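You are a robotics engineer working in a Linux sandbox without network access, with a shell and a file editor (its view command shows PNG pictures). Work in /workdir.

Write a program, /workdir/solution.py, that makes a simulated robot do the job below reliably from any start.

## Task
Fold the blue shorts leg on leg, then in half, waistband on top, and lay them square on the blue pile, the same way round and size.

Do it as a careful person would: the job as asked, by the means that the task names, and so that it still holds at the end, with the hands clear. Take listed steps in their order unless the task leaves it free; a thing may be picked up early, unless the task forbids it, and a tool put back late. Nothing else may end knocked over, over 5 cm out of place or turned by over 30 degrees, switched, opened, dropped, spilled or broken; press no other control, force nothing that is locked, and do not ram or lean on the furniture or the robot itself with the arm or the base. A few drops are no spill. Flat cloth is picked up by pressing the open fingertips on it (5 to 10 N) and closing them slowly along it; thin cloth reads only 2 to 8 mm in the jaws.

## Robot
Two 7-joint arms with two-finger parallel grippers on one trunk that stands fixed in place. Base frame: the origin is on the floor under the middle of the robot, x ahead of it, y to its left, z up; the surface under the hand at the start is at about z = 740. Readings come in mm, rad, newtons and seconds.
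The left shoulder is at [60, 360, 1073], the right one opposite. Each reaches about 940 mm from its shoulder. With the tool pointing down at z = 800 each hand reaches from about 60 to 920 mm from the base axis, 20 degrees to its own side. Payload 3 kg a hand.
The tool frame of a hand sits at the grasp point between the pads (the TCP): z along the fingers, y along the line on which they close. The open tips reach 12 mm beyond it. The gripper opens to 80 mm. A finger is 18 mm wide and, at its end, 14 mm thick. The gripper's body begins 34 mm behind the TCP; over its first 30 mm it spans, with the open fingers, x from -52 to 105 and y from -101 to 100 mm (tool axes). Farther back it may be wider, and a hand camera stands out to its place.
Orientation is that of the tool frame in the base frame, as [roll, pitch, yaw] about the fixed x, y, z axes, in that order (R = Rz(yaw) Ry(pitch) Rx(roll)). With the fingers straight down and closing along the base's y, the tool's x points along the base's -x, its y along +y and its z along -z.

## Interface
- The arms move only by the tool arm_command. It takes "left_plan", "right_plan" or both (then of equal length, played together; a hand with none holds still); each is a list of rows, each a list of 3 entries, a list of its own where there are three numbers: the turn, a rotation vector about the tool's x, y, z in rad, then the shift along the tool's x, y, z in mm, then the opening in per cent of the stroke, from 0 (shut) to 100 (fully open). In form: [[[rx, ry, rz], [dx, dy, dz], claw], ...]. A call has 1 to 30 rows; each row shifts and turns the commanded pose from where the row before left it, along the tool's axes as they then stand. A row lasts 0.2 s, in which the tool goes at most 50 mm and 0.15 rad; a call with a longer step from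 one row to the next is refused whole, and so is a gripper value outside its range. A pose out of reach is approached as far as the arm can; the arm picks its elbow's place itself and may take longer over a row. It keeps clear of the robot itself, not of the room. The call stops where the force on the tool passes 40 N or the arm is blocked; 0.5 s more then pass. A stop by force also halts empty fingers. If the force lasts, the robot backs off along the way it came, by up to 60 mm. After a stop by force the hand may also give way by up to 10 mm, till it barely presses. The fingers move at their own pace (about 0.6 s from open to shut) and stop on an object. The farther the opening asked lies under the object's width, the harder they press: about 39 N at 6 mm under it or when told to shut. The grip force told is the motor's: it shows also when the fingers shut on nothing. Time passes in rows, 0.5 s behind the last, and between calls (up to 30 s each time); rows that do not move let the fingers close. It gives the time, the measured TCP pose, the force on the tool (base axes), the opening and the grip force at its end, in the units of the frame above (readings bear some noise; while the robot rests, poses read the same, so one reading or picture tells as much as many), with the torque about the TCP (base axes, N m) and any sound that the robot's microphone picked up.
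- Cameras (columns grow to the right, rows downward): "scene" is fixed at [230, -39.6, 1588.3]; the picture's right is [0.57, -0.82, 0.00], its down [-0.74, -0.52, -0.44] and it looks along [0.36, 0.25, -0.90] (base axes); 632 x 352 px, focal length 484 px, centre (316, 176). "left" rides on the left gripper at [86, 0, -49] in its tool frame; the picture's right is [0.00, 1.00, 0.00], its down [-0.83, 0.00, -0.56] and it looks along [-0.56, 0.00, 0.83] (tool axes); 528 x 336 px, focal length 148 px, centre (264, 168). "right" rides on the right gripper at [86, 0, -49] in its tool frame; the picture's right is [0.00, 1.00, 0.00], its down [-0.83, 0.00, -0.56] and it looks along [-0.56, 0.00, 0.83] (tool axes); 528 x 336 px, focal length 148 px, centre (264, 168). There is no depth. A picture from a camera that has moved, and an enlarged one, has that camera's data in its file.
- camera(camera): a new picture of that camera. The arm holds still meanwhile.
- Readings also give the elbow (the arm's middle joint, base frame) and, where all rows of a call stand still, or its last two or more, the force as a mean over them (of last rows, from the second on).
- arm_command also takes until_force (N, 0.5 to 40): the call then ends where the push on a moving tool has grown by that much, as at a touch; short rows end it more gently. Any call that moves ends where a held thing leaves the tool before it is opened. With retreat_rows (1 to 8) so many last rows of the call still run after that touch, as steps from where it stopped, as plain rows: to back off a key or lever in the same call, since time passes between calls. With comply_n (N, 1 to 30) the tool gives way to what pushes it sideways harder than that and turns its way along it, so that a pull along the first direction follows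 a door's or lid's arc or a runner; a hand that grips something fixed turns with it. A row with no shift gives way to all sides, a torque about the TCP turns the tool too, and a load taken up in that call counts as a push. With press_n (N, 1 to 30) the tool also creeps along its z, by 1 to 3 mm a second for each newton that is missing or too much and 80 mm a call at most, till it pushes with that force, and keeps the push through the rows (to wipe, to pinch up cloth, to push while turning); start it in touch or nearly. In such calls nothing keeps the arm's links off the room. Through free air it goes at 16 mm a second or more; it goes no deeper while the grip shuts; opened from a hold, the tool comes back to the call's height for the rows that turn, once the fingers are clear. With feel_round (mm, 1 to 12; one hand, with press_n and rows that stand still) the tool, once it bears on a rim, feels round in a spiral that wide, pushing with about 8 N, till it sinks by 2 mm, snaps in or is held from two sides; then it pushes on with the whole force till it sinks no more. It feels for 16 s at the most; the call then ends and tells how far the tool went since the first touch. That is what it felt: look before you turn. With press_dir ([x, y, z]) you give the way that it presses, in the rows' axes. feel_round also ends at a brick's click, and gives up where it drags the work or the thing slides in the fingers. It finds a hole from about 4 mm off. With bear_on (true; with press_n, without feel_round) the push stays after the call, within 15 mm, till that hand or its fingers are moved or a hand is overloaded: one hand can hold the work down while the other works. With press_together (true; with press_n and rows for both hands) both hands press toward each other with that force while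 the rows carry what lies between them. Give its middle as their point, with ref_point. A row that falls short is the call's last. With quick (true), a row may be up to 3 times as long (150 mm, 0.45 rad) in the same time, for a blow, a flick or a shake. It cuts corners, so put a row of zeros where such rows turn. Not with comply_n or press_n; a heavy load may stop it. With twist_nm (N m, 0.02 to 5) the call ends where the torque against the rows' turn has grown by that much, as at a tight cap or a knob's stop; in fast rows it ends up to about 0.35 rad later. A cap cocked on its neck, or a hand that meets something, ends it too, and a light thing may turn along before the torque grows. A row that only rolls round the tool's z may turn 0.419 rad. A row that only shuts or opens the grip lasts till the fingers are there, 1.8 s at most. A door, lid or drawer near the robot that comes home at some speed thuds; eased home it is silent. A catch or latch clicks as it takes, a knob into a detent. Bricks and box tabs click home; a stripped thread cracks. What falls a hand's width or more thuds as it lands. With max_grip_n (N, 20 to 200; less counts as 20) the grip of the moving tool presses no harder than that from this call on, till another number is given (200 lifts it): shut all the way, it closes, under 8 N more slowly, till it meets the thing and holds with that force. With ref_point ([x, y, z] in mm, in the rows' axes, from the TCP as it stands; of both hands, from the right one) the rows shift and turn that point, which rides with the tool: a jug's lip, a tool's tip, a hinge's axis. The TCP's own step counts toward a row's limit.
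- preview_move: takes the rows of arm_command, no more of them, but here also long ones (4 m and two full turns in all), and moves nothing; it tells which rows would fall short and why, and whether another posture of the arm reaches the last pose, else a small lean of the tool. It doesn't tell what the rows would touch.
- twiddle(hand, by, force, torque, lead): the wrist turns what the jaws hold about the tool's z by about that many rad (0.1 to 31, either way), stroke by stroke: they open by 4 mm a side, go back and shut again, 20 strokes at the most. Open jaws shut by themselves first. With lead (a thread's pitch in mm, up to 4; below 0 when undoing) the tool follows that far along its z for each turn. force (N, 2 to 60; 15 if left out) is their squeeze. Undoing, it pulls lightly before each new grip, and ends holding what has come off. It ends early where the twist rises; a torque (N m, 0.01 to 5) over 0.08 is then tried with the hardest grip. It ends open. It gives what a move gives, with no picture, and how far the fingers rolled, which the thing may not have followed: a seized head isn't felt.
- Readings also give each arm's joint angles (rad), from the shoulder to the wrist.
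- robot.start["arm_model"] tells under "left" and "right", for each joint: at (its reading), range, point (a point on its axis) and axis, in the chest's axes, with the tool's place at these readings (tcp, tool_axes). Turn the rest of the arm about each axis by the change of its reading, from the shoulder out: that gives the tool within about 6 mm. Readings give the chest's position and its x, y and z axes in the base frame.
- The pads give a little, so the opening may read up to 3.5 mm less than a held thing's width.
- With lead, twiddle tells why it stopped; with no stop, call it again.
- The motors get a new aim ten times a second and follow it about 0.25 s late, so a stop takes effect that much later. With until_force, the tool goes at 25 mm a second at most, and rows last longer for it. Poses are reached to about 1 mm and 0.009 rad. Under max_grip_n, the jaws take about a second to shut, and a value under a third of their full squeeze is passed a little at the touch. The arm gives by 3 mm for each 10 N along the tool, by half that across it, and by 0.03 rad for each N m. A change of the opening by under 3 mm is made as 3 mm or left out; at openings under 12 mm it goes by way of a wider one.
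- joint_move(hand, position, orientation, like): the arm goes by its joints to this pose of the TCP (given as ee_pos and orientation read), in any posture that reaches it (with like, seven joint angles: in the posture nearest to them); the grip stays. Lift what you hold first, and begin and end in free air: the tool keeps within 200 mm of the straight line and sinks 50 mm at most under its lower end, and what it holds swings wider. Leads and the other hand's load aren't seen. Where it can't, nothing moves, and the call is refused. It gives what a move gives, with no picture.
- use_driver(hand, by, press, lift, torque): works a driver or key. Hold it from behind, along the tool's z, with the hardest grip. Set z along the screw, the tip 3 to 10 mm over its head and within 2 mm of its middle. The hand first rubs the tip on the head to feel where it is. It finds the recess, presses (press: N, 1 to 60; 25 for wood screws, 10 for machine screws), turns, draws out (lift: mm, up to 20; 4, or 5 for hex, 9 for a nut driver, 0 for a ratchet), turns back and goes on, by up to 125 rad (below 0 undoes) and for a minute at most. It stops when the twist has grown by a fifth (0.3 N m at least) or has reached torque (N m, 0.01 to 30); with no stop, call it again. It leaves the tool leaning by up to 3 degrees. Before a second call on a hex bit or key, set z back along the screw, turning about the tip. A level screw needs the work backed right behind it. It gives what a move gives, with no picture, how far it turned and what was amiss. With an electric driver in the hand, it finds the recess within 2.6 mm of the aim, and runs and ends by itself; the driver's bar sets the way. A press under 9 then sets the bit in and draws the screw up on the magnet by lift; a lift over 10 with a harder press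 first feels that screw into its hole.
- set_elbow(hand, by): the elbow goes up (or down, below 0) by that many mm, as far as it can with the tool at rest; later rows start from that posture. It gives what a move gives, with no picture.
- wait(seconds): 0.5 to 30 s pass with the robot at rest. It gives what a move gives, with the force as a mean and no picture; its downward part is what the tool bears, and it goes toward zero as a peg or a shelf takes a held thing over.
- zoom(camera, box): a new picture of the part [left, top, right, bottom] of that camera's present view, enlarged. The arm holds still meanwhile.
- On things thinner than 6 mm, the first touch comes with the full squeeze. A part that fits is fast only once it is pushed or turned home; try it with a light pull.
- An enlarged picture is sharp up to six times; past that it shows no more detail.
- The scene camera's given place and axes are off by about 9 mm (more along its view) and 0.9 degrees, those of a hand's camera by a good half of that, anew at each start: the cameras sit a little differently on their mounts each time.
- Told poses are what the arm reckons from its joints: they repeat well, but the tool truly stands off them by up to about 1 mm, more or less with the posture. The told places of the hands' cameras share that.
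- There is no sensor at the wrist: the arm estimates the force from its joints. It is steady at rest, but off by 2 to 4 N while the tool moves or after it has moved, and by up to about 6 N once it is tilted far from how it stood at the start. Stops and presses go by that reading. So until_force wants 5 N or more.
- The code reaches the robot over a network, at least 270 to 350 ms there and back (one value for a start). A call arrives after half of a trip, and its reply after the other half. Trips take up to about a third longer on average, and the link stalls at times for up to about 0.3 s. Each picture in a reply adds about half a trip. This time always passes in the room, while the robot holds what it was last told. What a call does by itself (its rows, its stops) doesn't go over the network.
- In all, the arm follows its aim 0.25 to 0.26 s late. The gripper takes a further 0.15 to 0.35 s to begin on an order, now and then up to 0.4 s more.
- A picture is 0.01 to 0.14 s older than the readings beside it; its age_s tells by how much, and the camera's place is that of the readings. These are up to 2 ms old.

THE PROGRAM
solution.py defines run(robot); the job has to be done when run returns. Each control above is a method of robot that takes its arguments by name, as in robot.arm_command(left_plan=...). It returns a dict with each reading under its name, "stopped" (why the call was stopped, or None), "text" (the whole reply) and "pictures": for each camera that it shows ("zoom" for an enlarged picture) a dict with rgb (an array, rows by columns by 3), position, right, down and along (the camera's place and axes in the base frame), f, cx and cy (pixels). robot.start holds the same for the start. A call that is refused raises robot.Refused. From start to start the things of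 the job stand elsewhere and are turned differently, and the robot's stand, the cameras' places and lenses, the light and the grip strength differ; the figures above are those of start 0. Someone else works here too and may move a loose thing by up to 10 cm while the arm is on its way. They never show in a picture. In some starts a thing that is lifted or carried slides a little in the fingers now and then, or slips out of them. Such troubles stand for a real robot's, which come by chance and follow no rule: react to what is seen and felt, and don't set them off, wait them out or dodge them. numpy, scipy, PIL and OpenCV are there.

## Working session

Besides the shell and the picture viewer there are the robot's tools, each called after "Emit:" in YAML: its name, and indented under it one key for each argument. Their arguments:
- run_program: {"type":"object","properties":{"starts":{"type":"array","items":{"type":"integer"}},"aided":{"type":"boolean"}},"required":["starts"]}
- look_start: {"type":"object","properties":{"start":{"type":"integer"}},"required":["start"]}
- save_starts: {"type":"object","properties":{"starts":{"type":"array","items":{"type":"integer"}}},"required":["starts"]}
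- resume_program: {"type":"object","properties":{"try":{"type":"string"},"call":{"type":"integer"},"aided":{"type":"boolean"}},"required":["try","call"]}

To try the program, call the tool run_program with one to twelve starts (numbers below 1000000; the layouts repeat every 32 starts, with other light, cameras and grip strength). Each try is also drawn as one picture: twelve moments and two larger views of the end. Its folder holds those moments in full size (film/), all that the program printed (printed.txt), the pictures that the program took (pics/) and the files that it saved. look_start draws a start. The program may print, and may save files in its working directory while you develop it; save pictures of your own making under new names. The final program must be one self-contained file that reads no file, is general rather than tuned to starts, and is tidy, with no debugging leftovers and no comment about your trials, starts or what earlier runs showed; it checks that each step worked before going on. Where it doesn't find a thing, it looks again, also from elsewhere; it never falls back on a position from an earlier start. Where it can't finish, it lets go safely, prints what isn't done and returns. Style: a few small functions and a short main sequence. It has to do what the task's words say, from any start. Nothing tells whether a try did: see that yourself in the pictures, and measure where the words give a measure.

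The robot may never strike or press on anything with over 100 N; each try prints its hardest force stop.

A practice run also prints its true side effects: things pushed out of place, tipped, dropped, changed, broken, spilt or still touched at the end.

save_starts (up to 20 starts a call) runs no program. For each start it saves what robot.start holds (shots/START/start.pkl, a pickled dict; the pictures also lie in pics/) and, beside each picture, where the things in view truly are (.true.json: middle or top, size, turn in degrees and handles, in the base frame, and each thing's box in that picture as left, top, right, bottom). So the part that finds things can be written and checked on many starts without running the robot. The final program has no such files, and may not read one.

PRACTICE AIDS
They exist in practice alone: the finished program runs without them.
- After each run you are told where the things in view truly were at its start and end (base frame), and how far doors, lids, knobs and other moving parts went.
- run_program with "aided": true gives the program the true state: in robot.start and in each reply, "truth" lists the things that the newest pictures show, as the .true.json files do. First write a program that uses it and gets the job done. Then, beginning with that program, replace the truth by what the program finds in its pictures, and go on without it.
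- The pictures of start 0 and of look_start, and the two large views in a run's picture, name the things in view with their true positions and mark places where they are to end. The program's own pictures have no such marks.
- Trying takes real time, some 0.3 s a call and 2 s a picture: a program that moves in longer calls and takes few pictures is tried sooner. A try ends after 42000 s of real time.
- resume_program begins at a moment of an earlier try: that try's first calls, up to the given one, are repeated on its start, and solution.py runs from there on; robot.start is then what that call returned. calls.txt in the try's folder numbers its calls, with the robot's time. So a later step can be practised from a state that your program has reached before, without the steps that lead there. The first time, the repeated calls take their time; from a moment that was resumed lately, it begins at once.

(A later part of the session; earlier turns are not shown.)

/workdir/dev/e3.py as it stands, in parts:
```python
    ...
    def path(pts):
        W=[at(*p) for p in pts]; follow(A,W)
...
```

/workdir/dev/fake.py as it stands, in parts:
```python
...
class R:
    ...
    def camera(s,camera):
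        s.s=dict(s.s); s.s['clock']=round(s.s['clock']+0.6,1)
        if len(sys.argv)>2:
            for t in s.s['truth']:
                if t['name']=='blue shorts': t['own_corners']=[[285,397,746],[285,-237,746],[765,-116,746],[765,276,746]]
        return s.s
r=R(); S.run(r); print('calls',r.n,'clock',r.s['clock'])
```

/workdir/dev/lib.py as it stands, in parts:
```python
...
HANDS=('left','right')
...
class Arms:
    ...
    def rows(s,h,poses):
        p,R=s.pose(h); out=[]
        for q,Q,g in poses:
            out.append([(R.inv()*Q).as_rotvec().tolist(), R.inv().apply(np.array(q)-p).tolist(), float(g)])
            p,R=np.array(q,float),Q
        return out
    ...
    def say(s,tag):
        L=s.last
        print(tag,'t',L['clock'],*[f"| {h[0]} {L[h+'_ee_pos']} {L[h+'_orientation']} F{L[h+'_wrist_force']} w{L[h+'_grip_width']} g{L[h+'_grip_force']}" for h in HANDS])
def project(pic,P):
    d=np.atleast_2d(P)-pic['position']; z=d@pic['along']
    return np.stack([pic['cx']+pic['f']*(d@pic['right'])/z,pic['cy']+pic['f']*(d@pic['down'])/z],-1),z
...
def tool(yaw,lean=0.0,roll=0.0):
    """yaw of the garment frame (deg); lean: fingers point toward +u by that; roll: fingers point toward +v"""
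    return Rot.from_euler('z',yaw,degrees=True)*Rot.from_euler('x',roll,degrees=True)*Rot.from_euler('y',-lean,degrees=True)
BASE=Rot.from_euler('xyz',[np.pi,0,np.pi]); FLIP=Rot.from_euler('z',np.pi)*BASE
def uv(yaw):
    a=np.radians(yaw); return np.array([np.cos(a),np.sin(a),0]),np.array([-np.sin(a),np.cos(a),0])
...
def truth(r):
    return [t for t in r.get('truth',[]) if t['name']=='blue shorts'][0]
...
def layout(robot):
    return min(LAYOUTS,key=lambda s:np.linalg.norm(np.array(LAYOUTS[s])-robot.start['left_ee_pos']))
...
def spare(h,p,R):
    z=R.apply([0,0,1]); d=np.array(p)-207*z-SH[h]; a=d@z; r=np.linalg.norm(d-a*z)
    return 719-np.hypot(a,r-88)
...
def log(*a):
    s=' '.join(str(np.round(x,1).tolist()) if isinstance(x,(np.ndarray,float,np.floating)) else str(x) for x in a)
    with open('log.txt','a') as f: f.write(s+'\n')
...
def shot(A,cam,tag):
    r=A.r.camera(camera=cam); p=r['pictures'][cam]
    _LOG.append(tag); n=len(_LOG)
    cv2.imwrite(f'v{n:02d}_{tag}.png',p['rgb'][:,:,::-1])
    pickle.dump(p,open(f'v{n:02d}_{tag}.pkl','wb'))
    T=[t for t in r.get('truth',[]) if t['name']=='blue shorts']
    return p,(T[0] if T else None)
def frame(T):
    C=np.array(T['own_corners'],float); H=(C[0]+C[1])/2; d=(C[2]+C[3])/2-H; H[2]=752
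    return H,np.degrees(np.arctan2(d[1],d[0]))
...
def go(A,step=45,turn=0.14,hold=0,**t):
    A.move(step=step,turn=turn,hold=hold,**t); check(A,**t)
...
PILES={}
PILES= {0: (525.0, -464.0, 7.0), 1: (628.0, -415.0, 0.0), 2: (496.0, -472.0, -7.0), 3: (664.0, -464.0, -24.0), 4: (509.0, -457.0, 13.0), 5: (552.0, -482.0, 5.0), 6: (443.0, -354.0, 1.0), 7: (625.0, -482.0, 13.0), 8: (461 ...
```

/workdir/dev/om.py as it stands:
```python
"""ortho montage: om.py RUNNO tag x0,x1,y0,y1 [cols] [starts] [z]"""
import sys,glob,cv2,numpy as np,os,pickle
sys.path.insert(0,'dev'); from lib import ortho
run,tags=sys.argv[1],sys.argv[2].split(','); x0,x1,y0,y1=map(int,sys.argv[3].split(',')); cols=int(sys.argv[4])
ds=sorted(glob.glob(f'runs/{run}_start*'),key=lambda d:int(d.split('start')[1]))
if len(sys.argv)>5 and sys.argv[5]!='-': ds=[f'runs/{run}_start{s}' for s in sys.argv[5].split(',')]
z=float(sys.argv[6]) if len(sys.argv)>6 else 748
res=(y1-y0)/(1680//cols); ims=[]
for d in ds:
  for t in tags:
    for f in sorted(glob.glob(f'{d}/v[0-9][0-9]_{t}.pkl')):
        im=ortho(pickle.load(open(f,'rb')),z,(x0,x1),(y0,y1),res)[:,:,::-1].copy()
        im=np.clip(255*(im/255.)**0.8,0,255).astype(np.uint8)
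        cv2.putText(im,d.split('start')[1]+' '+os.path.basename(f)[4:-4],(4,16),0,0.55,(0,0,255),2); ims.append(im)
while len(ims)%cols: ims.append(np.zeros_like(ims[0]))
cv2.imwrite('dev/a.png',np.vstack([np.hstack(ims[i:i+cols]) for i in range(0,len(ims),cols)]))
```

Emit:
run_program:
  starts: [0,3,4,5,7,11,18,22,24,27,28,29]
  aided: true

```text
start 0: the program ran to its end; ended at 99 s after 40 calls; force stops 0; side effects: none; picture: runs/011_start0/film.png
truly, at the start (base frame, mm): blue shorts middle [578.0, 70.0, 743.0], its own corners (two of the hem, then the upper outer ends) [[340.0, 387.0, 746.0], [340.0, -247.0, 746.0], [820.0, -128.0, 747.0], [819.0, 265.0, 751.0]], the middle of its top edge [820.0, 70.0, 742.0], 100% lying open; folded blue shorts middle [525.0, -464.0, 764.0], turned -83.0 degrees; folded blue shorts middle [518.0, -462.0, 748.0], turned -86.0 degrees
truly, at the end (base frame, mm): blue shorts middle [537.0, -362.0, 777.0], its own corners (two of the hem, then the upper outer ends) [[483.0, -222.0, 742.0], [597.0, -610.0, 775.0], [657.0, -479.0, 777.0], [670.0, -286.0, 741.0]], the middle of its top edge [644.0, -304.0, 796.0], 39% lying open; folded blue shorts middle [525.0, -464.0, 764.0], turned -83.0 degrees; folded blue shorts middle [518.0, -462.0, 748.0], turned -86.0 degrees

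start 3: the program ran to its end; ended at 94 s after 40 calls; force stops 0; side effects: none; picture: runs/011_start3/film.png
truly, at the start (base frame, mm): blue shorts middle [578.0, 70.0, 743.0], its own corners (two of the hem, then the upper outer ends) [[340.0, 387.0, 746.0], [340.0, -247.0, 746.0], [820.0, -128.0, 747.0], [819.0, 265.0, 751.0]], the middle of its top edge [820.0, 70.0, 742.0], 100% lying open; folded blue shorts middle [664.0, -464.0, 764.0], turned -114.0 degrees; folded blue shorts middle [672.0, -449.0, 748.0], turned -116.0 degrees
truly, at the end (base frame, mm): blue shorts middle [631.0, -404.0, 778.0], its own corners (two of the hem, then the upper outer ends) [[664.0, -544.0, 774.0], [693.0, -574.0, 781.0], [769.0, -462.0, 775.0], [757.0, -472.0, 788.0]], the middle of its top edge [782.0, -296.0, 756.0], 30% lying open; folded blue shorts middle [664.0, -464.0, 764.0], turned -114.0 degrees; folded blue shorts middle [672.0, -449.0, 748.0], turned -116.0 degrees

start 4: the program ran to its end; ended at 97 s after 40 calls; force stops 0; side effects: none; picture: runs/011_start4/film.png
truly, at the start (base frame, mm): blue shorts middle [578.0, 70.0, 743.0], its own corners (two of the hem, then the upper outer ends) [[340.0, 387.0, 746.0], [340.0, -247.0, 746.0], [820.0, -128.0, 747.0], [819.0, 265.0, 751.0]], the middle of its top edge [820.0, 70.0, 742.0], 100% lying open; folded blue shorts middle [509.0, -457.0, 764.0], turned -77.0 degrees; folded blue shorts middle [503.0, -452.0, 748.0], turned -80.0 degrees
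truly, at the end (base frame, mm): blue shorts middle [515.0, -349.0, 778.0], its own corners (two of the hem, then the upper outer ends) [[443.0, -219.0, 742.0], [582.0, -579.0, 774.0], [649.0, -473.0, 783.0], [644.0, -264.0, 755.0]], the middle of its top edge [625.0, -287.0, 789.0], 38% lying open; folded blue shorts middle [509.0, -457.0, 764.0], turned -77.0 degrees; folded blue shorts middle [503.0, -451.0, 748.0], turned -80.0 degrees

start 5: the program ran to its end; ended at 95 s after 40 calls; force stops 0; side effects: none; picture: runs/011_start5/film.png
truly, at the start (base frame, mm): blue shorts middle [578.0, 70.0, 743.0], its own corners (two of the hem, then the upper outer ends) [[340.0, 387.0, 746.0], [340.0, -247.0, 746.0], [820.0, -128.0, 747.0], [819.0, 265.0, 751.0]], the middle of its top edge [820.0, 70.0, 742.0], 100% lying open; folded blue shorts middle [552.0, -482.0, 764.0], turned -85.0 degrees; folded blue shorts middle [545.0, -481.0, 748.0], turned -87.0 degrees
truly, at the end (base frame, mm): blue shorts middle [538.0, -469.0, 782.0], its own corners (two of the hem, then the upper outer ends) [[611.0, -578.0, 773.0], [652.0, -601.0, 783.0], [690.0, -519.0, 775.0], [678.0, -520.0, 795.0]], the middle of its top edge [678.0, -340.0, 795.0], 30% lying open; folded blue shorts middle [552.0, -482.0, 764.0], turned -85.0 degrees; folded blue shorts middle [545.0, -481.0, 748.0], turned -87.0 degrees

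start 7: the program ran to its end; ended at 94 s after 41 calls; force stops 0; side effects: none; picture: runs/011_start7/film.png
truly, at the start (base frame, mm): blue shorts middle [578.0, 70.0, 743.0], its own corners (two of the hem, then the upper outer ends) [[340.0, 387.0, 746.0], [340.0, -247.0, 746.0], [820.0, -128.0, 747.0], [819.0, 265.0, 751.0]], the middle of its top edge [820.0, 70.0, 742.0], 100% lying open; folded blue shorts middle [625.0, -482.0, 764.0], turned -77.0 degrees; folded blue shorts middle [619.0, -476.0, 748.0], turned -79.0 degrees
truly, at the end (base frame, mm): blue shorts middle [623.0, -364.0, 776.0], its own corners (two of the hem, then the upper outer ends) [[583.0, -201.0, 742.0], [726.0, -573.0, 773.0], [760.0, -466.0, 777.0], [765.0, -217.0, 746.0]], the middle of its top edge [669.0, -308.0, 759.0], 38% lying open; folded blue shorts middle [625.0, -482.0, 764.0], turned -77.0 degrees; folded blue shorts middle [619.0, -476.0, 748.0], turned -79.0 degrees

start 11: the program ran to its end; ended at 99 s after 41 calls; force stops 0; side effects: none; picture: runs/011_start11/film.png
truly, at the start (base frame, mm): blue shorts middle [578.0, 70.0, 743.0], its own corners (two of the hem, then the upper outer ends) [[340.0, 387.0, 746.0], [340.0, -247.0, 746.0], [820.0, -128.0, 747.0], [819.0, 265.0, 751.0]], the middle of its top edge [820.0, 70.0, 742.0], 100% lying open; folded blue shorts middle [509.0, -479.0, 764.0], turned -94.0 degrees; folded blue shorts middle [501.0, -475.0, 748.0], turned -97.0 degrees
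truly, at the end (base frame, mm): blue shorts middle [485.0, -469.0, 782.0], its own corners (two of the hem, then the upper outer ends) [[566.0, -640.0, 760.0], [570.0, -633.0, 786.0], [633.0, -494.0, 774.0], [625.0, -519.0, 791.0]], the middle of its top edge [624.0, -338.0, 793.0], 30% lying open; folded blue shorts middle [506.0, -478.0, 764.0], turned -93.0 degrees; folded blue shorts middle [497.0, -475.0, 748.0], turned -96.0 degrees

start 18: the program ran to its end; ended at 103 s after 42 calls; force stops 0; side effects: none; picture: runs/011_start18/film.png
truly, at the start (base frame, mm): blue shorts middle [578.0, 70.0, 743.0], its own corners (two of the hem, then the upper outer ends) [[340.0, 387.0, 746.0], [340.0, -247.0, 746.0], [820.0, -128.0, 747.0], [819.0, 265.0, 751.0]], the middle of its top edge [820.0, 70.0, 742.0], 100% lying open; folded blue shorts middle [524.0, -467.0, 764.0], turned -71.0 degrees; folded blue shorts middle [512.0, -458.0, 748.0], turned -74.0 degrees
truly, at the end (base frame, mm): blue shorts middle [508.0, -458.0, 781.0], its own corners (two of the hem, then the upper outer ends) [[634.0, -609.0, 766.0], [635.0, -596.0, 778.0], [666.0, -449.0, 775.0], [661.0, -458.0, 790.0]], the middle of its top edge [604.0, -286.0, 795.0], 32% lying open; folded blue shorts middle [524.0, -467.0, 764.0], turned -71.0 degrees; folded blue shorts middle [512.0, -458.0, 748.0], turned -74.0 degrees

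start 22: the program ran to its end; ended at 103 s after 41 calls; force stops 0; side effects: none; picture: runs/011_start22/film.png
truly, at the start (base frame, mm): blue shorts middle [578.0, 70.0, 743.0], its own corners (two of the hem, then the upper outer ends) [[340.0, 387.0, 746.0], [340.0, -247.0, 746.0], [820.0, -128.0, 747.0], [819.0, 265.0, 751.0]], the middle of its top edge [820.0, 70.0, 742.0], 100% lying open; folded blue shorts middle [616.0, -512.0, 764.0], turned -86.0 degrees; folded blue shorts middle [608.0, -511.0, 748.0], turned -89.0 degrees
truly, at the end (base frame, mm): blue shorts middle [595.0, -487.0, 782.0], its own corners (two of the hem, then the upper outer ends) [[679.0, -646.0, 773.0], [694.0, -642.0, 787.0], [749.0, -498.0, 774.0], [748.0, -522.0, 788.0]], the middle of its top edge [720.0, -340.0, 787.0], 30% lying open; folded blue shorts middle [616.0, -512.0, 764.0], turned -86.0 degrees; folded blue shorts middle [608.0, -511.0, 748.0], turned -89.0 degrees

start 24: the program ran to its end; ended at 111 s after 45 calls; force stops 0; side effects: none; picture: runs/011_start24/film.png
truly, at the start (base frame, mm): blue shorts middle [578.0, 70.0, 743.0], its own corners (two of the hem, then the upper outer ends) [[340.0, 387.0, 746.0], [340.0, -247.0, 746.0], [820.0, -128.0, 747.0], [819.0, 265.0, 751.0]], the middle of its top edge [820.0, 70.0, 742.0], 100% lying open; folded blue shorts middle [525.0, -444.0, 764.0], turned -100.0 degrees; folded blue shorts middle [521.0, -435.0, 748.0], turned -102.0 degrees
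truly, at the end (base frame, mm): blue shorts middle [513.0, -427.0, 781.0], its own corners (two of the hem, then the upper outer ends) [[558.0, -610.0, 762.0], [570.0, -602.0, 781.0], [662.0, -482.0, 773.0], [651.0, -495.0, 790.0]], the middle of its top edge [674.0, -316.0, 795.0], 31% lying open; folded blue shorts middle [520.0, -439.0, 764.0], turned -97.0 degrees; folded blue shorts middle [515.0, -432.0, 748.0], turned -100.0 degrees

start 27: the program ran to its end; ended at 104 s after 45 calls; force stops 0; side effects: none; picture: runs/011_start27/film.png
truly, at the start (base frame, mm): blue shorts middle [578.0, 70.0, 743.0], its own corners (two of the hem, then the upper outer ends) [[340.0, 387.0, 746.0], [340.0, -247.0, 746.0], [820.0, -128.0, 747.0], [819.0, 265.0, 751.0]], the middle of its top edge [820.0, 70.0, 742.0], 100% lying open; folded blue shorts middle [527.0, -431.0, 764.0], turned -90.0 degrees; folded blue shorts middle [519.0, -432.0, 748.0], turned -93.0 degrees
truly, at the end (base frame, mm): blue shorts middle [512.0, -426.0, 781.0], its own corners (two of the hem, then the upper outer ends) [[579.0, -598.0, 749.0], [597.0, -595.0, 774.0], [659.0, -468.0, 776.0], [652.0, -475.0, 788.0]], the middle of its top edge [653.0, -289.0, 795.0], 31% lying open; folded blue shorts middle [527.0, -431.0, 764.0], turned -90.0 degrees; folded blue shorts middle [519.0, -432.0, 748.0], turned -93.0 degrees

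start 28: the program ran to its end; ended at 109 s after 45 calls; force stops 0; side effects: none; picture: runs/011_start28/film.png
truly, at the start (base frame, mm): blue shorts middle [578.0, 70.0, 743.0], its own corners (two of the hem, then the upper outer ends) [[340.0, 387.0, 746.0], [340.0, -247.0, 746.0], [820.0, -128.0, 747.0], [819.0, 265.0, 751.0]], the middle of its top edge [820.0, 70.0, 742.0], 100% lying open; folded blue shorts middle [661.0, -451.0, 764.0], turned -93.0 degrees; folded blue shorts middle [652.0, -447.0, 748.0], turned -96.0 degrees
truly, at the end (base frame, mm): blue shorts middle [648.0, -420.0, 782.0], its own corners (two of the hem, then the upper outer ends) [[726.0, -521.0, 773.0], [732.0, -591.0, 772.0], [803.0, -478.0, 774.0], [779.0, -488.0, 795.0]], the middle of its top edge [801.0, -310.0, 793.0], 30% lying open; folded blue shorts middle [661.0, -451.0, 764.0], turned -93.0 degrees; folded blue shorts middle [652.0, -447.0, 748.0], turned -96.0 degrees

start 29: the program ran to its end; ended at 111 s after 45 calls; force stops 0; side effects: none; picture: runs/011_start29/film.png
truly, at the start (base frame, mm): blue shorts middle [578.0, 70.0, 743.0], its own corners (two of the hem, then the upper outer ends) [[340.0, 387.0, 746.0], [340.0, -247.0, 746.0], [820.0, -128.0, 747.0], [819.0, 265.0, 751.0]], the middle of its top edge [820.0, 70.0, 742.0], 100% lying open; folded blue shorts middle [587.0, -466.0, 764.0], turned -77.0 degrees; folded blue shorts middle [581.0, -460.0, 748.0], turned -79.0 degrees
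truly, at the end (base frame, mm): blue shorts middle [602.0, -363.0, 776.0], its own corners (two of the hem, then the upper outer ends) [[527.0, -213.0, 742.0], [690.0, -570.0, 771.0], [727.0, -472.0, 778.0], [754.0, -257.0, 755.0]], the middle of its top edge [673.0, -297.0, 773.0], 40% lying open; folded blue shorts middle [587.0, -466.0, 764.0], turned -77.0 degrees; folded blue shorts middle [581.0, -460.0, 748.0], turned -79.0 degrees
```

```bash
cd /workdir; for s in 0 3 4 5 7 11 18 22 24 27 28 29; do echo "== $s" $(grep -E "^(C |after [CE]|E |pinched|wiper|release |  SHORT)" runs/011_start$s/log.txt | sed -E 's/\| \[[^]]*\] Fz[-0-9.]+//g; s/, /,/g' | cut -c1-130); done
cat > dev/pm.py <<'EOF'
"""ortho montage in the pile's frame: pm.py RUNNO tags cols [starts]"""
import sys,glob,cv2,numpy as np,os,pickle
sys.path.insert(0,'dev'); from lib import *
run,tags,cols=sys.argv[1],sys.argv[2].split(','),int(sys.argv[3])
ds=sorted(glob.glob(f'runs/{run}_start*'),key=lambda d:int(d.split('start')[1]))
if len(sys.argv)>4: ds=[f'runs/{run}_start{s}' for s in sys.argv[4].split(',')]
W=1680//cols; res=460/W; ims=[]
for d in ds:
  sid=int(d.split('start')[1]); x,y,ps=PILES[sid%32]; u,v=uv(ps)
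  for t in tags:
    for f in sorted(glob.glob(f'{d}/v[0-9][0-9]_{t}.pkl')):
        p=pickle.load(open(f,'rb')); S,T=np.meshgrid(np.arange(190,-190,-res),np.arange(230,-230,-res)[:W],indexing='ij')
        q,_=project(p,np.array([x,y,772 if t=='pile' else 785])+S.reshape(-1,1)*u+T.reshape(-1,1)*v); q=(q-0.5).reshape(*S.shape,2).astype(np.float32)
        im=cv2.remap(p['rgb'],q[...,0],q[...,1],cv2.INTER_CUBIC)[:,:,::-1].copy(); im=np.clip(255*(im/255.)**0.8,0,255).astype(np.uint8)
        cv2.rectangle(im,(int((230-158.5)/res),int((190-139)/res)),(int((230+158.5)/res),int((190+139)/res)),(0,255,255),1)
        cv2.putText(im,f'{sid} '+os.path.basename(f)[4:-4],(4,16),0,0.55,(0,0,255),2); ims.append(im)
while len(ims)%cols: ims.append(np.zeros_like(ims[0]))
cv2.imwrite('dev/a.png',np.vstack([np.hstack(ims[i:i+cols]) for i in range(0,len(ims),cols)]))
EOF
python3 dev/om.py 011 c_done 240,830,-330,130 6; cp dev/a.png dev/b.png; python3 dev/pm.py 011 done 4
```

```text
== 0 C 12 12 0 spare 59.8 pinched w3.2 w5.8 SHORT right 496.5 [317.9,271.9,943.2] [0.932,0.52,0.321,1.724,-0.417,0.867,1.311] SHORT left 295.9 [752.0,182.4,880.3] [-0.096,0.653,0.349,1.813,-0.871,0.368,-2.229] after C [[-31,282,736],[0,-315,742],[475,-182,745],[447,201,753]] 762.0 481.6 E 36 268 10 E pinched w6.8 w4.0 wiper 0 F [[-103,124,798]] D 240 1 release 0 after E [[-12,245,742],[54,-154,775],[129,-31,777],[166,159,741],[138,144,796]] 810.0 1668.5
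== 3 C 30 12 0 spare 81.4 pinched w7.0 w3.4 after C [[18,-325,771],[9,-327,742],[479,-190,744],[471,-185,760]] 771.0 635.9 E 50 268 10 E pinched w9.0 w8.2 wiper 64 F [[-108,112,800]] D 240 1 release 1 after E [[33,-73,774],[71,-89,781],[95,45,775],[88,31,788],[39,201,756]] 800.0 1792.3
== 4 C 12 26 0 spare 61.5 pinched w6.7 w6.4 SHORT right 482.3 [315.9,271.4,943.2] [0.953,0.517,0.3,1.726,-0.396,0.869,1.293] SHORT left 295.1 [748.7,185.3,877.0] [-0.087,0.646,0.33,1.829,-0.859,0.347,-2.232] after C [[-13,220,743],[2,-314,744],[481,-193,745],[446,92,797]] 804.0 518.6 E 36 256 10 E pinched w8.3 w7.4 wiper 0 F [[-103,124,798]] D 240 1 release 2 after E [[-11,247,742],[44,-135,774],[133,-47,783],[175,158,755],[151,140,789]] 834.0 1533.7
== 5 C 30 26 0 spare 81.3 pinched w8.8 w3.8 after C [[13,-300,775],[3,-320,742],[478,-199,744],[470,-191,765]] 775.0 668.5 E 50 256 10 E pinched w10.9 w10.1 wiper 8 F [[-103,110,798]] D 240 1 release 0 after E [[50,-101,773],[89,-127,783],[134,-49,775],[122,-49,795],[138,130,795]] 807.0 1619.0
== 7 C 12 12 1 spare 62.0 pinched w7.3 w4.3 SHORT right 493.5 [315.9,267.6,946.3] [0.895,0.513,0.363,1.735,-0.429,0.887,1.312] SHORT left 294.5 [746.9,182.7,878.1] [-0.098,0.646,0.346,1.833,-0.89,0.349,-2.206] after C [[-11,236,741],[3,-314,744],[481,-193,745],[464,181,745]] 780.0 497.0 E 36 268 14 E pinched w8.7 w7.8 wiper 14 F [[-103,124,798]] D 240 1 release 1 after E [[22,283,742],[78,-111,773],[135,-15,777],[196,227,746],[82,160,759]] 815.0 1363.3
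== 11 C 30 12 1 spare 81.3 pinched w4.7 w3.4 after C [[14,-352,758],[6,-329,742],[476,-199,743],[466,-203,761]] 766.0 706.3 E 50 268 14 E pinched w10.1 w8.7 wiper 6 F [[-103,110,798]] D 240 1 release 2 after E [[68,-157,760],[72,-149,786],[125,-6,774],[119,-32,791],[105,149,793]] 814.0 1795.3
== 18 C 12 26 1 spare 69.4 pinched w4.6 w4.6 after C [[10,-337,747],[4,-315,742],[479,-201,744],[474,-199,761]] 766.0 704.9 E 36 256 14 E pinched w15.5 w16.2 stopped in row 17 (left hand): the held thing left the tool; the comma E again w9.6 w9.6 wiper 0 F [[-103,124,798]] D 270 0.5 release 0 after E [[58,-170,766],[63,-158,778],[140,-29,775],[132,-36,790],[135,145,795]] 804.0 1796.0
== 22 C 30 26 1 spare 81.1 pinched w4.5 w3.1 after C [[18,-332,759],[5,-315,742],[481,-198,744],[476,-196,762]] 766.0 706.7 E 50 256 14 E pinched w8.4 w8.8 wiper 30 F [[-107,116,801]] D 270 0.5 release 1 after E [[53,-138,773],[69,-135,787],[134,5,774],[131,-19,788],[116,164,787]] 814.0 1870.7
== 24 C 12 12 2 spare 61.9 pinched w4.6 w3.5 after C [[21,-342,754],[6,-319,742],[482,-204,744],[477,-199,762]] 766.0 1011.4 E 36 268 10 E pinched w8.1 w8.7 wiper 12 F [[-103,124,798]] D 270 0.5 release 2 after E [[61,-158,762],[72,-148,781],[142,-14,773],[133,-28,790],[125,152,795]] 804.0 1976.2
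== 27 C 30 12 2 spare 80.4 pinched w4.1 w3.6 after C [[16,-347,760],[5,-327,742],[477,-194,744],[473,-197,760]] 765.0 938.3 E 50 268 10 E pinched w8.4 w9.8 wiper 0 F [[-103,110,798]] D 270 0.5 release 0 after E [[52,-167,749],[70,-164,774],[132,-37,776],[125,-44,788],[126,142,795]] 800.0 1822.3
== 28 C 12 26 2 spare 61.1 pinched w4.3 w2.2 after C [[-7,-252,754],[2,-311,742],[479,-208,745],[464,-192,767]] 775.0 1068.7 E 36 256 10 E pinched w12.4 w8.2 wiper 34 F [[-103,124,798]] D 270 0.5 release 1 after E [[69,-67,773],[78,-136,772],[143,-20,774],[120,-31,795],[132,148,793]] 820.0 1969.8
== 29 C 30 26 2 spare 81.8 pinched w5.6 w3.6 SHORT right 461.3 [322.1,221.9,988.2] [0.771,0.332,0.429,1.909,-0.339,0.848,1.021] SHORT left 274.9 [748.0,153.5,895.8] [-0.079,0.637,0.387,1.801,-0.885,0.414,-2.187] after C [[-23,169,736],[3,-312,743],[480,-186,745],[451,64,770]] 788.0 664.5 E 50 256 10 E pinched w8.0 w7.6 wiper 8 F [[-103,110,798]] D 270 0.5 release 2 after E [[-2,260,742],[77,-125,771],[135,-37,778],[210,166,755],[122,145,773]] 813.0 1677.2
```

View /workdir/dev/b.png

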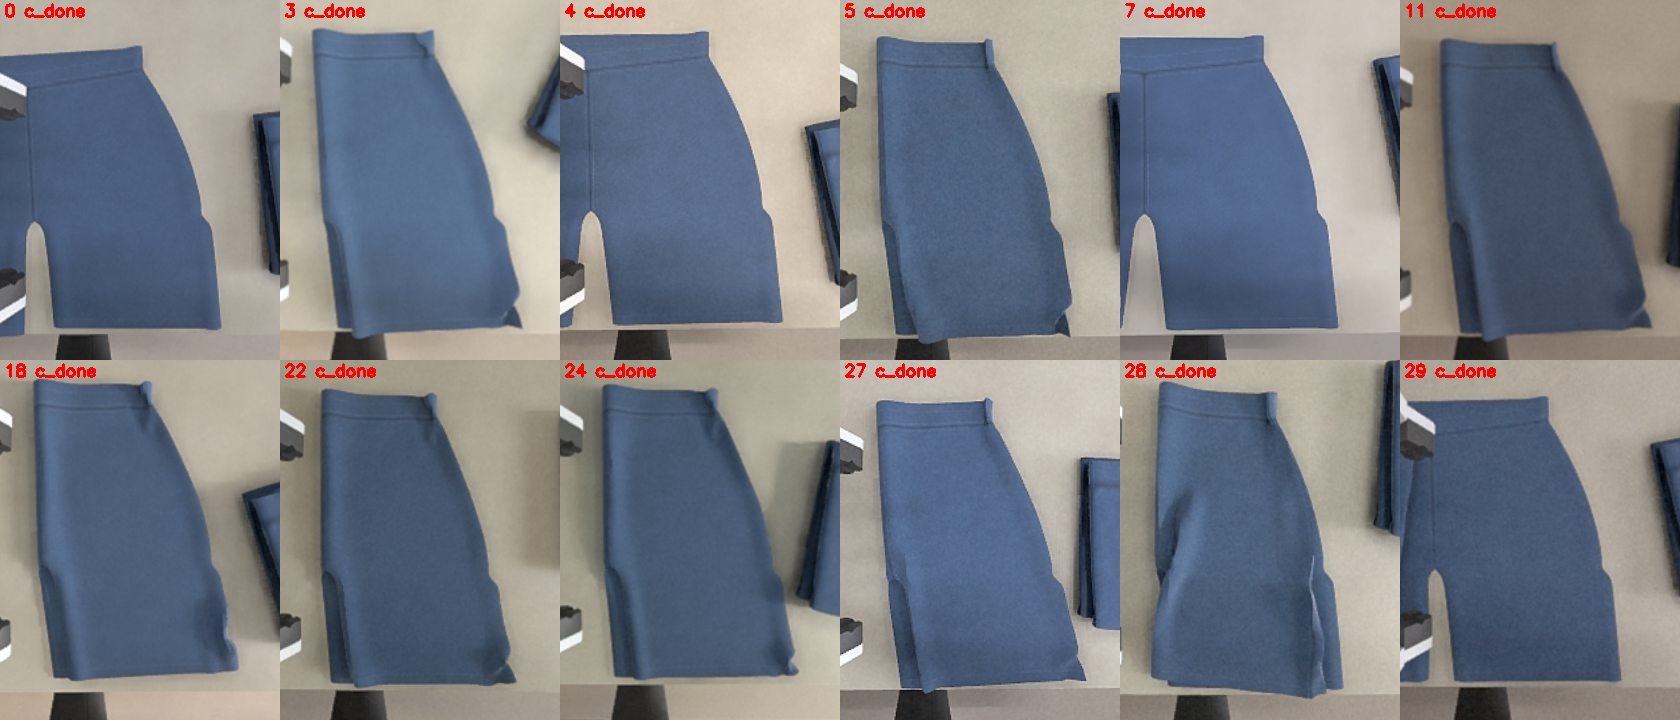

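View /workdir/dev/a.png

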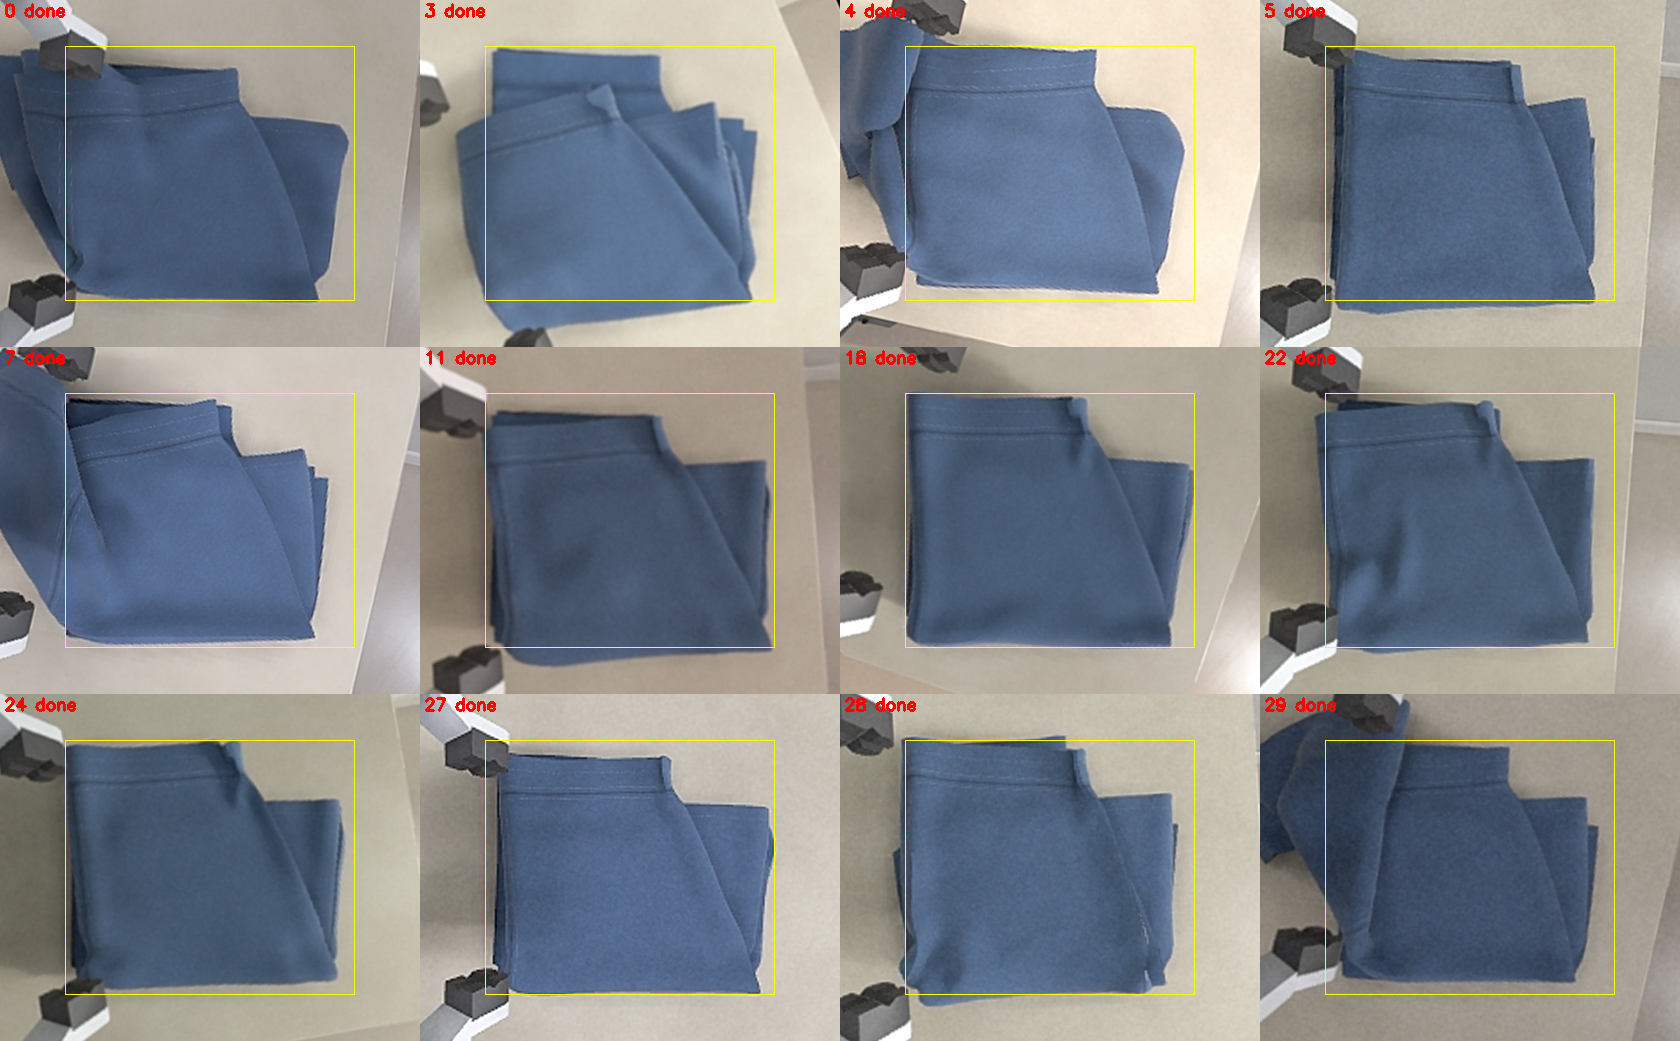

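```bash
cd /workdir; cat > dev/e8.py <<'EOF'
IDS=[1,2,6,8,9,14,15,16,17,19,21,30]
def cam(h,x,y,height,yaw,lean=-34,g=0):
    R=tool(yaw,lean)*BASE
    return np.array([x,y,740+height])-R.apply([86,0,-50]),R,g
def both(A,tag,**t):
    go(A,hold=1,**t)
    for h in t: p,T=shot(A,h,tag+h[0])
    return T
def run(robot):
    A=Arms(robot); t0=time.time(); lay=layout(robot); k=IDS.index(lay)
    pickle.dump(robot.start,open('start.pkl','wb'))
    both(A,'a',left=cam('left',520,300,420,0,-28),right=cam('right',520,-250,420,0,-28))
    r=robot.camera(camera='right'); P=[t for t in r['truth'] if t['name'].startswith('folded')]; log('pile',P)
    H,th=frame(truth(robot.start)); u,v=uv(th); M=H+240*u; pc=P[0]['centre']
    both(A,'b',left=cam('left',M[0],M[1]+150,330,-90),right=cam('right',pc[0],pc[1]+50,400,90))
    both(A,'c',left=cam('left',M[0],M[1]+50,420,-90),right=cam('right',pc[0],pc[1]+80,250,90))
    both(A,'d',left=cam('left',M[0]-20,M[1]+380,330,30,-28),right=cam('right',M[0],M[1]-120,360,90))
    both(A,'e',left=cam('left',M[0]-30,M[1]+190,400,0,-30),right=cam('right',M[0]-30,M[1]-190,400,0,-30))
    log('views',time.time()-t0,A.last['clock'])
    xh,c=[(275,80),(275,110),(275,135),(275,160),(333,125),(333,150)][k%6]; yw,ln=[(14,22),(30,27)][k//6]
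    H=np.array([xh,c,762.]); u,v=uv(0); sh=25; rh=273; rw=166
    def at(a,b,f,roll,keep):
        bump=np.interp(f,[0,0.05,0.2,0.4,0.7,1],[0,0.1,1,1,0,0])
        lean=np.interp(f,[0,0.3,0.6,1],[ln,ln*keep,0,-15])
        return {'right':(H+sh*u+a*rh*v+(3+b*rh)*Z,Rot.from_euler('x',roll*bump,degrees=True)*tool(yw*(1-f),lean)*BASE,0),
                'left':(H+458*u+a*rw*v+(3+b*rw)*Z,tool(0,25+5*f)*FLIP,0)}
    w=at(1,0,0,0,1)
    go(A,left=(w['left'][0]+130*Z-60*u+60*v,tool(-100,0)*BASE,0),right=([400,0,900],tool(10,0)*BASE,0))
    go(A,**{h:(w[h][0]+70*Z,w[h][1]) for h in w}); go(A,**w); A.say('at'); log('case',xh,c,yw,spare('right',*w['right'][:2]),A.last['left_elbow'])
    for roll in(0,15,30,45):
        for keep in(1,0.5,0):
            W=[at(np.cos(a),np.sin(a),a/np.pi,roll,keep) for a in np.radians(np.linspace(6,95,15))]
            W+=[at(-(0.087+0.8*q),0.996-0.8*q+0.08*np.sin(np.pi*q),0.53+0.47*q,roll,keep) for q in np.linspace(0,1,14)[1:]]+[at(-1,0.03,1,roll,keep)]
            r=robot.preview_move(**{h+'_plan':A.rows(h,[w[h] for w in W]) for h in HANDS})
            log('PV',roll,keep,r['text'].replace('\n',' ')[:700])
    log(time.time()-t0)
EOF
cat dev/lib.py dev/e8.py > solution.py; sed -i 's/^r=R(); S.run/R.preview_move=lambda s,**k:{"text":""}\nr=R(); S.run/' dev/fake.py; for s in 1 6 9 17 30; do echo "== $s"; python3 dev/fake.py $s; done
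```

```text
== 1
calls 8 clock 29.1
== 6
calls 8 clock 29.1
== 9
calls 8 clock 29.1
== 17
calls 8 clock 29.1
== 30
calls 8 clock 29.4
```

Emit:
run_program:
  starts: [1,2,6,8,9,14,15,16,17,19,21,30]
  aided: true

```text
start 1: the program ran to its end; ended at 36 s after 31 calls; force stops 0; side effects: none; picture: runs/012_start1/film.png
truly, at the start (base frame, mm): blue shorts middle [581.0, 129.0, 743.0], its own corners (two of the hem, then the upper outer ends) [[345.0, 448.0, 746.0], [341.0, -186.0, 746.0], [821.0, -71.0, 747.0], [823.0, 322.0, 751.0]], the middle of its top edge [823.0, 128.0, 742.0], 100% lying open; folded blue shorts middle [628.0, -415.0, 764.0], turned -90.0 degrees; folded blue shorts middle [619.0, -416.0, 748.0], turned -93.0 degrees
truly, at the end (base frame, mm): blue shorts middle [581.0, 129.0, 743.0], its own corners (two of the hem, then the upper outer ends) [[345.0, 448.0, 746.0], [341.0, -186.0, 746.0], [821.0, -71.0, 747.0], [823.0, 322.0, 751.0]], the middle of its top edge [823.0, 128.0, 742.0], 100% lying open

start 2: the program ran to its end; ended at 32 s after 31 calls; force stops 0; side effects: none; picture: runs/012_start2/film.png
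truly, at the start (base frame, mm): blue shorts middle [533.0, 110.0, 743.0], its own corners (two of the hem, then the upper outer ends) [[309.0, 437.0, 746.0], [282.0, -196.0, 746.0], [766.0, -98.0, 747.0], [782.0, 294.0, 751.0]], the middle of its top edge [775.0, 100.0, 742.0], 100% lying open; folded blue shorts middle [496.0, -472.0, 764.0], turned -97.0 degrees; folded blue shorts middle [490.0, -464.0, 748.0], turned -100.0 degrees
truly, at the end (base frame, mm): blue shorts middle [533.0, 110.0, 742.0], its own corners (two of the hem, then the upper outer ends) [[309.0, 438.0, 745.0], [282.0, -197.0, 745.0], [766.0, -99.0, 746.0], [782.0, 294.0, 750.0]], the middle of its top edge [775.0, 100.0, 742.0], 100% lying open

start 6: the program ran to its end; ended at 34 s after 31 calls; force stops 0; side effects: none; picture: runs/012_start6/film.png
truly, at the start (base frame, mm): blue shorts middle [528.0, 170.0, 743.0], its own corners (two of the hem, then the upper outer ends) [[290.0, 487.0, 746.0], [290.0, -147.0, 746.0], [770.0, -28.0, 747.0], [769.0, 365.0, 751.0]], the middle of its top edge [770.0, 170.0, 742.0], 100% lying open; folded blue shorts middle [443.0, -354.0, 764.0], turned -89.0 degrees; folded blue shorts middle [435.0, -357.0, 748.0], turned -91.0 degrees
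truly, at the end (base frame, mm): blue shorts middle [528.0, 170.0, 743.0], its own corners (two of the hem, then the upper outer ends) [[290.0, 488.0, 746.0], [290.0, -147.0, 746.0], [770.0, -28.0, 746.0], [769.0, 365.0, 750.0]], the middle of its top edge [770.0, 170.0, 742.0], 100% lying open

start 8: the program ran to its end; ended at 37 s after 31 calls; force stops 0; side effects: work shorts is still touched; picture: runs/012_start8/film.png
truly, at the start (base frame, mm): blue shorts middle [532.0, 130.0, 743.0], its own corners (two of the hem, then the upper outer ends) [[268.0, 425.0, 746.0], [323.0, -207.0, 746.0], [790.0, -47.0, 747.0], [755.0, 345.0, 751.0]], the middle of its top edge [773.0, 151.0, 742.0], 100% lying open; folded blue shorts middle [461.0, -464.0, 764.0], turned -87.0 degrees; folded blue shorts middle [453.0, -465.0, 748.0], turned -90.0 degrees
truly, at the end (base frame, mm): blue shorts middle [532.0, 130.0, 742.0], its own corners (two of the hem, then the upper outer ends) [[268.0, 426.0, 745.0], [323.0, -207.0, 744.0], [790.0, -47.0, 745.0], [755.0, 346.0, 748.0]], the middle of its top edge [773.0, 151.0, 742.0], 100% lying open

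start 9: the program ran to its end; ended at 34 s after 31 calls; force stops 0; side effects: none; picture: runs/012_start9/film.png
truly, at the start (base frame, mm): blue shorts middle [505.0, 187.0, 743.0], its own corners (two of the hem, then the upper outer ends) [[278.0, 512.0, 747.0], [257.0, -122.0, 746.0], [740.0, -19.0, 747.0], [752.0, 373.0, 751.0]], the middle of its top edge [747.0, 179.0, 742.0], 100% lying open; folded blue shorts middle [523.0, -397.0, 764.0], turned -85.0 degrees; folded blue shorts middle [516.0, -396.0, 748.0], turned -87.0 degrees
truly, at the end (base frame, mm): blue shorts middle [505.0, 187.0, 743.0], its own corners (two of the hem, then the upper outer ends) [[278.0, 512.0, 746.0], [257.0, -122.0, 746.0], [740.0, -19.0, 747.0], [752.0, 374.0, 751.0]], the middle of its top edge [747.0, 179.0, 742.0], 100% lying open

start 14: the program ran to its end; ended at 33 s after 31 calls; force stops 0; side effects: work shorts is still touched; picture: runs/012_start14/film.png
truly, at the start (base frame, mm): blue shorts middle [568.0, 120.0, 743.0], its own corners (two of the hem, then the upper outer ends) [[301.0, 413.0, 746.0], [361.0, -218.0, 746.0], [827.0, -54.0, 747.0], [790.0, 336.0, 751.0]], the middle of its top edge [809.0, 143.0, 742.0], 100% lying open; folded blue shorts middle [635.0, -478.0, 764.0], turned -110.0 degrees; folded blue shorts middle [640.0, -465.0, 748.0], turned -112.0 degrees
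truly, at the end (base frame, mm): blue shorts middle [568.0, 120.0, 742.0], its own corners (two of the hem, then the upper outer ends) [[301.0, 414.0, 745.0], [361.0, -219.0, 744.0], [827.0, -55.0, 745.0], [790.0, 338.0, 746.0]], the middle of its top edge [809.0, 143.0, 742.0], 100% lying open

start 15: the program ran to its end; ended at 34 s after 31 calls; force stops 0; side effects: none; picture: runs/012_start15/film.png
truly, at the start (base frame, mm): blue shorts middle [578.0, 170.0, 743.0], its own corners (two of the hem, then the upper outer ends) [[340.0, 487.0, 746.0], [340.0, -147.0, 746.0], [820.0, -28.0, 747.0], [819.0, 365.0, 751.0]], the middle of its top edge [820.0, 170.0, 742.0], 100% lying open
truly, at the end (base frame, mm): blue shorts middle [578.0, 170.0, 743.0], its own corners (two of the hem, then the upper outer ends) [[340.0, 487.0, 746.0], [340.0, -147.0, 746.0], [820.0, -28.0, 747.0], [819.0, 365.0, 751.0]], the middle of its top edge [820.0, 170.0, 742.0], 100% lying open

start 16: the program ran to its end; ended at 34 s after 31 calls; force stops 0; side effects: none; picture: runs/012_start16/film.png
truly, at the start (base frame, mm): blue shorts middle [559.0, 220.0, 743.0], its own corners (two of the hem, then the upper outer ends) [[344.0, 553.0, 746.0], [300.0, -79.0, 747.0], [786.0, 6.0, 747.0], [813.0, 397.0, 751.0]], the middle of its top edge [800.0, 203.0, 742.0], 100% lying open; folded blue shorts middle [522.0, -339.0, 764.0], turned -88.0 degrees; folded blue shorts middle [514.0, -340.0, 748.0], turned -90.0 degrees
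truly, at the end (base frame, mm): blue shorts middle [559.0, 220.0, 743.0], its own corners (two of the hem, then the upper outer ends) [[344.0, 553.0, 746.0], [300.0, -79.0, 747.0], [786.0, 6.0, 747.0], [813.0, 397.0, 751.0]], the middle of its top edge [800.0, 203.0, 742.0], 100% lying open

start 17: the program ran to its end; ended at 34 s after 31 calls; force stops 0; side effects: none; picture: runs/012_start17/film.png
truly, at the start (base frame, mm): blue shorts middle [556.0, 107.0, 743.0], its own corners (two of the hem, then the upper outer ends) [[314.0, 421.0, 746.0], [323.0, -213.0, 746.0], [800.0, -88.0, 747.0], [794.0, 305.0, 751.0]], the middle of its top edge [798.0, 111.0, 742.0], 100% lying open; folded blue shorts middle [638.0, -506.0, 764.0], turned -86.0 degrees; folded blue shorts middle [631.0, -506.0, 748.0], turned -88.0 degrees
truly, at the end (base frame, mm): blue shorts middle [556.0, 107.0, 742.0], its own corners (two of the hem, then the upper outer ends) [[314.0, 421.0, 746.0], [323.0, -213.0, 746.0], [800.0, -88.0, 746.0], [794.0, 305.0, 750.0]], the middle of its top edge [798.0, 111.0, 742.0], 100% lying open

start 19: the program ran to its end; ended at 37 s after 31 calls; force stops 0; side effects: none; picture: runs/012_start19/film.png
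truly, at the start (base frame, mm): blue shorts middle [625.0, 177.0, 743.0], its own corners (two of the hem, then the upper outer ends) [[351.0, 463.0, 746.0], [427.0, -166.0, 746.0], [889.0, 9.0, 747.0], [841.0, 399.0, 751.0]], the middle of its top edge [865.0, 206.0, 742.0], 100% lying open
truly, at the end (base frame, mm): blue shorts middle [625.0, 177.0, 743.0], its own corners (two of the hem, then the upper outer ends) [[351.0, 463.0, 746.0], [427.0, -166.0, 746.0], [889.0, 9.0, 747.0], [841.0, 399.0, 751.0]], the middle of its top edge [865.0, 206.0, 742.0], 100% lying open

start 21: the program ran to its end; ended at 35 s after 31 calls; force stops 0; side effects: none; picture: runs/012_start21/film.png
truly, at the start (base frame, mm): blue shorts middle [570.0, 161.0, 743.0], its own corners (two of the hem, then the upper outer ends) [[350.0, 491.0, 746.0], [316.0, -143.0, 746.0], [800.0, -50.0, 747.0], [821.0, 343.0, 751.0]], the middle of its top edge [812.0, 148.0, 742.0], 100% lying open; folded blue shorts middle [546.0, -412.0, 764.0], turned -105.0 degrees
truly, at the end (base frame, mm): blue shorts middle [570.0, 161.0, 742.0], its own corners (two of the hem, then the upper outer ends) [[350.0, 491.0, 746.0], [315.0, -143.0, 746.0], [801.0, -50.0, 746.0], [821.0, 343.0, 750.0]], the middle of its top edge [812.0, 148.0, 742.0], 100% lying open

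start 30: the program ran to its end; ended at 31 s after 31 calls; force stops 0; side effects: none; picture: runs/012_start30/film.png
truly, at the start (base frame, mm): blue shorts middle [528.0, 170.0, 743.0], its own corners (two of the hem, then the upper outer ends) [[290.0, 487.0, 746.0], [290.0, -147.0, 746.0], [770.0, -28.0, 747.0], [769.0, 365.0, 751.0]], the middle of its top edge [770.0, 170.0, 742.0], 100% lying open; folded blue shorts middle [534.0, -373.0, 764.0], turned -109.0 degrees; folded blue shorts middle [537.0, -360.0, 748.0], turned -111.0 degrees
truly, at the end (base frame, mm): blue shorts middle [528.0, 170.0, 743.0], its own corners (two of the hem, then the upper outer ends) [[290.0, 487.0, 746.0], [290.0, -147.0, 746.0], [770.0, -28.0, 747.0], [769.0, 365.0, 750.0]], the middle of its top edge [770.0, 170.0, 742.0], 100% lying open
```

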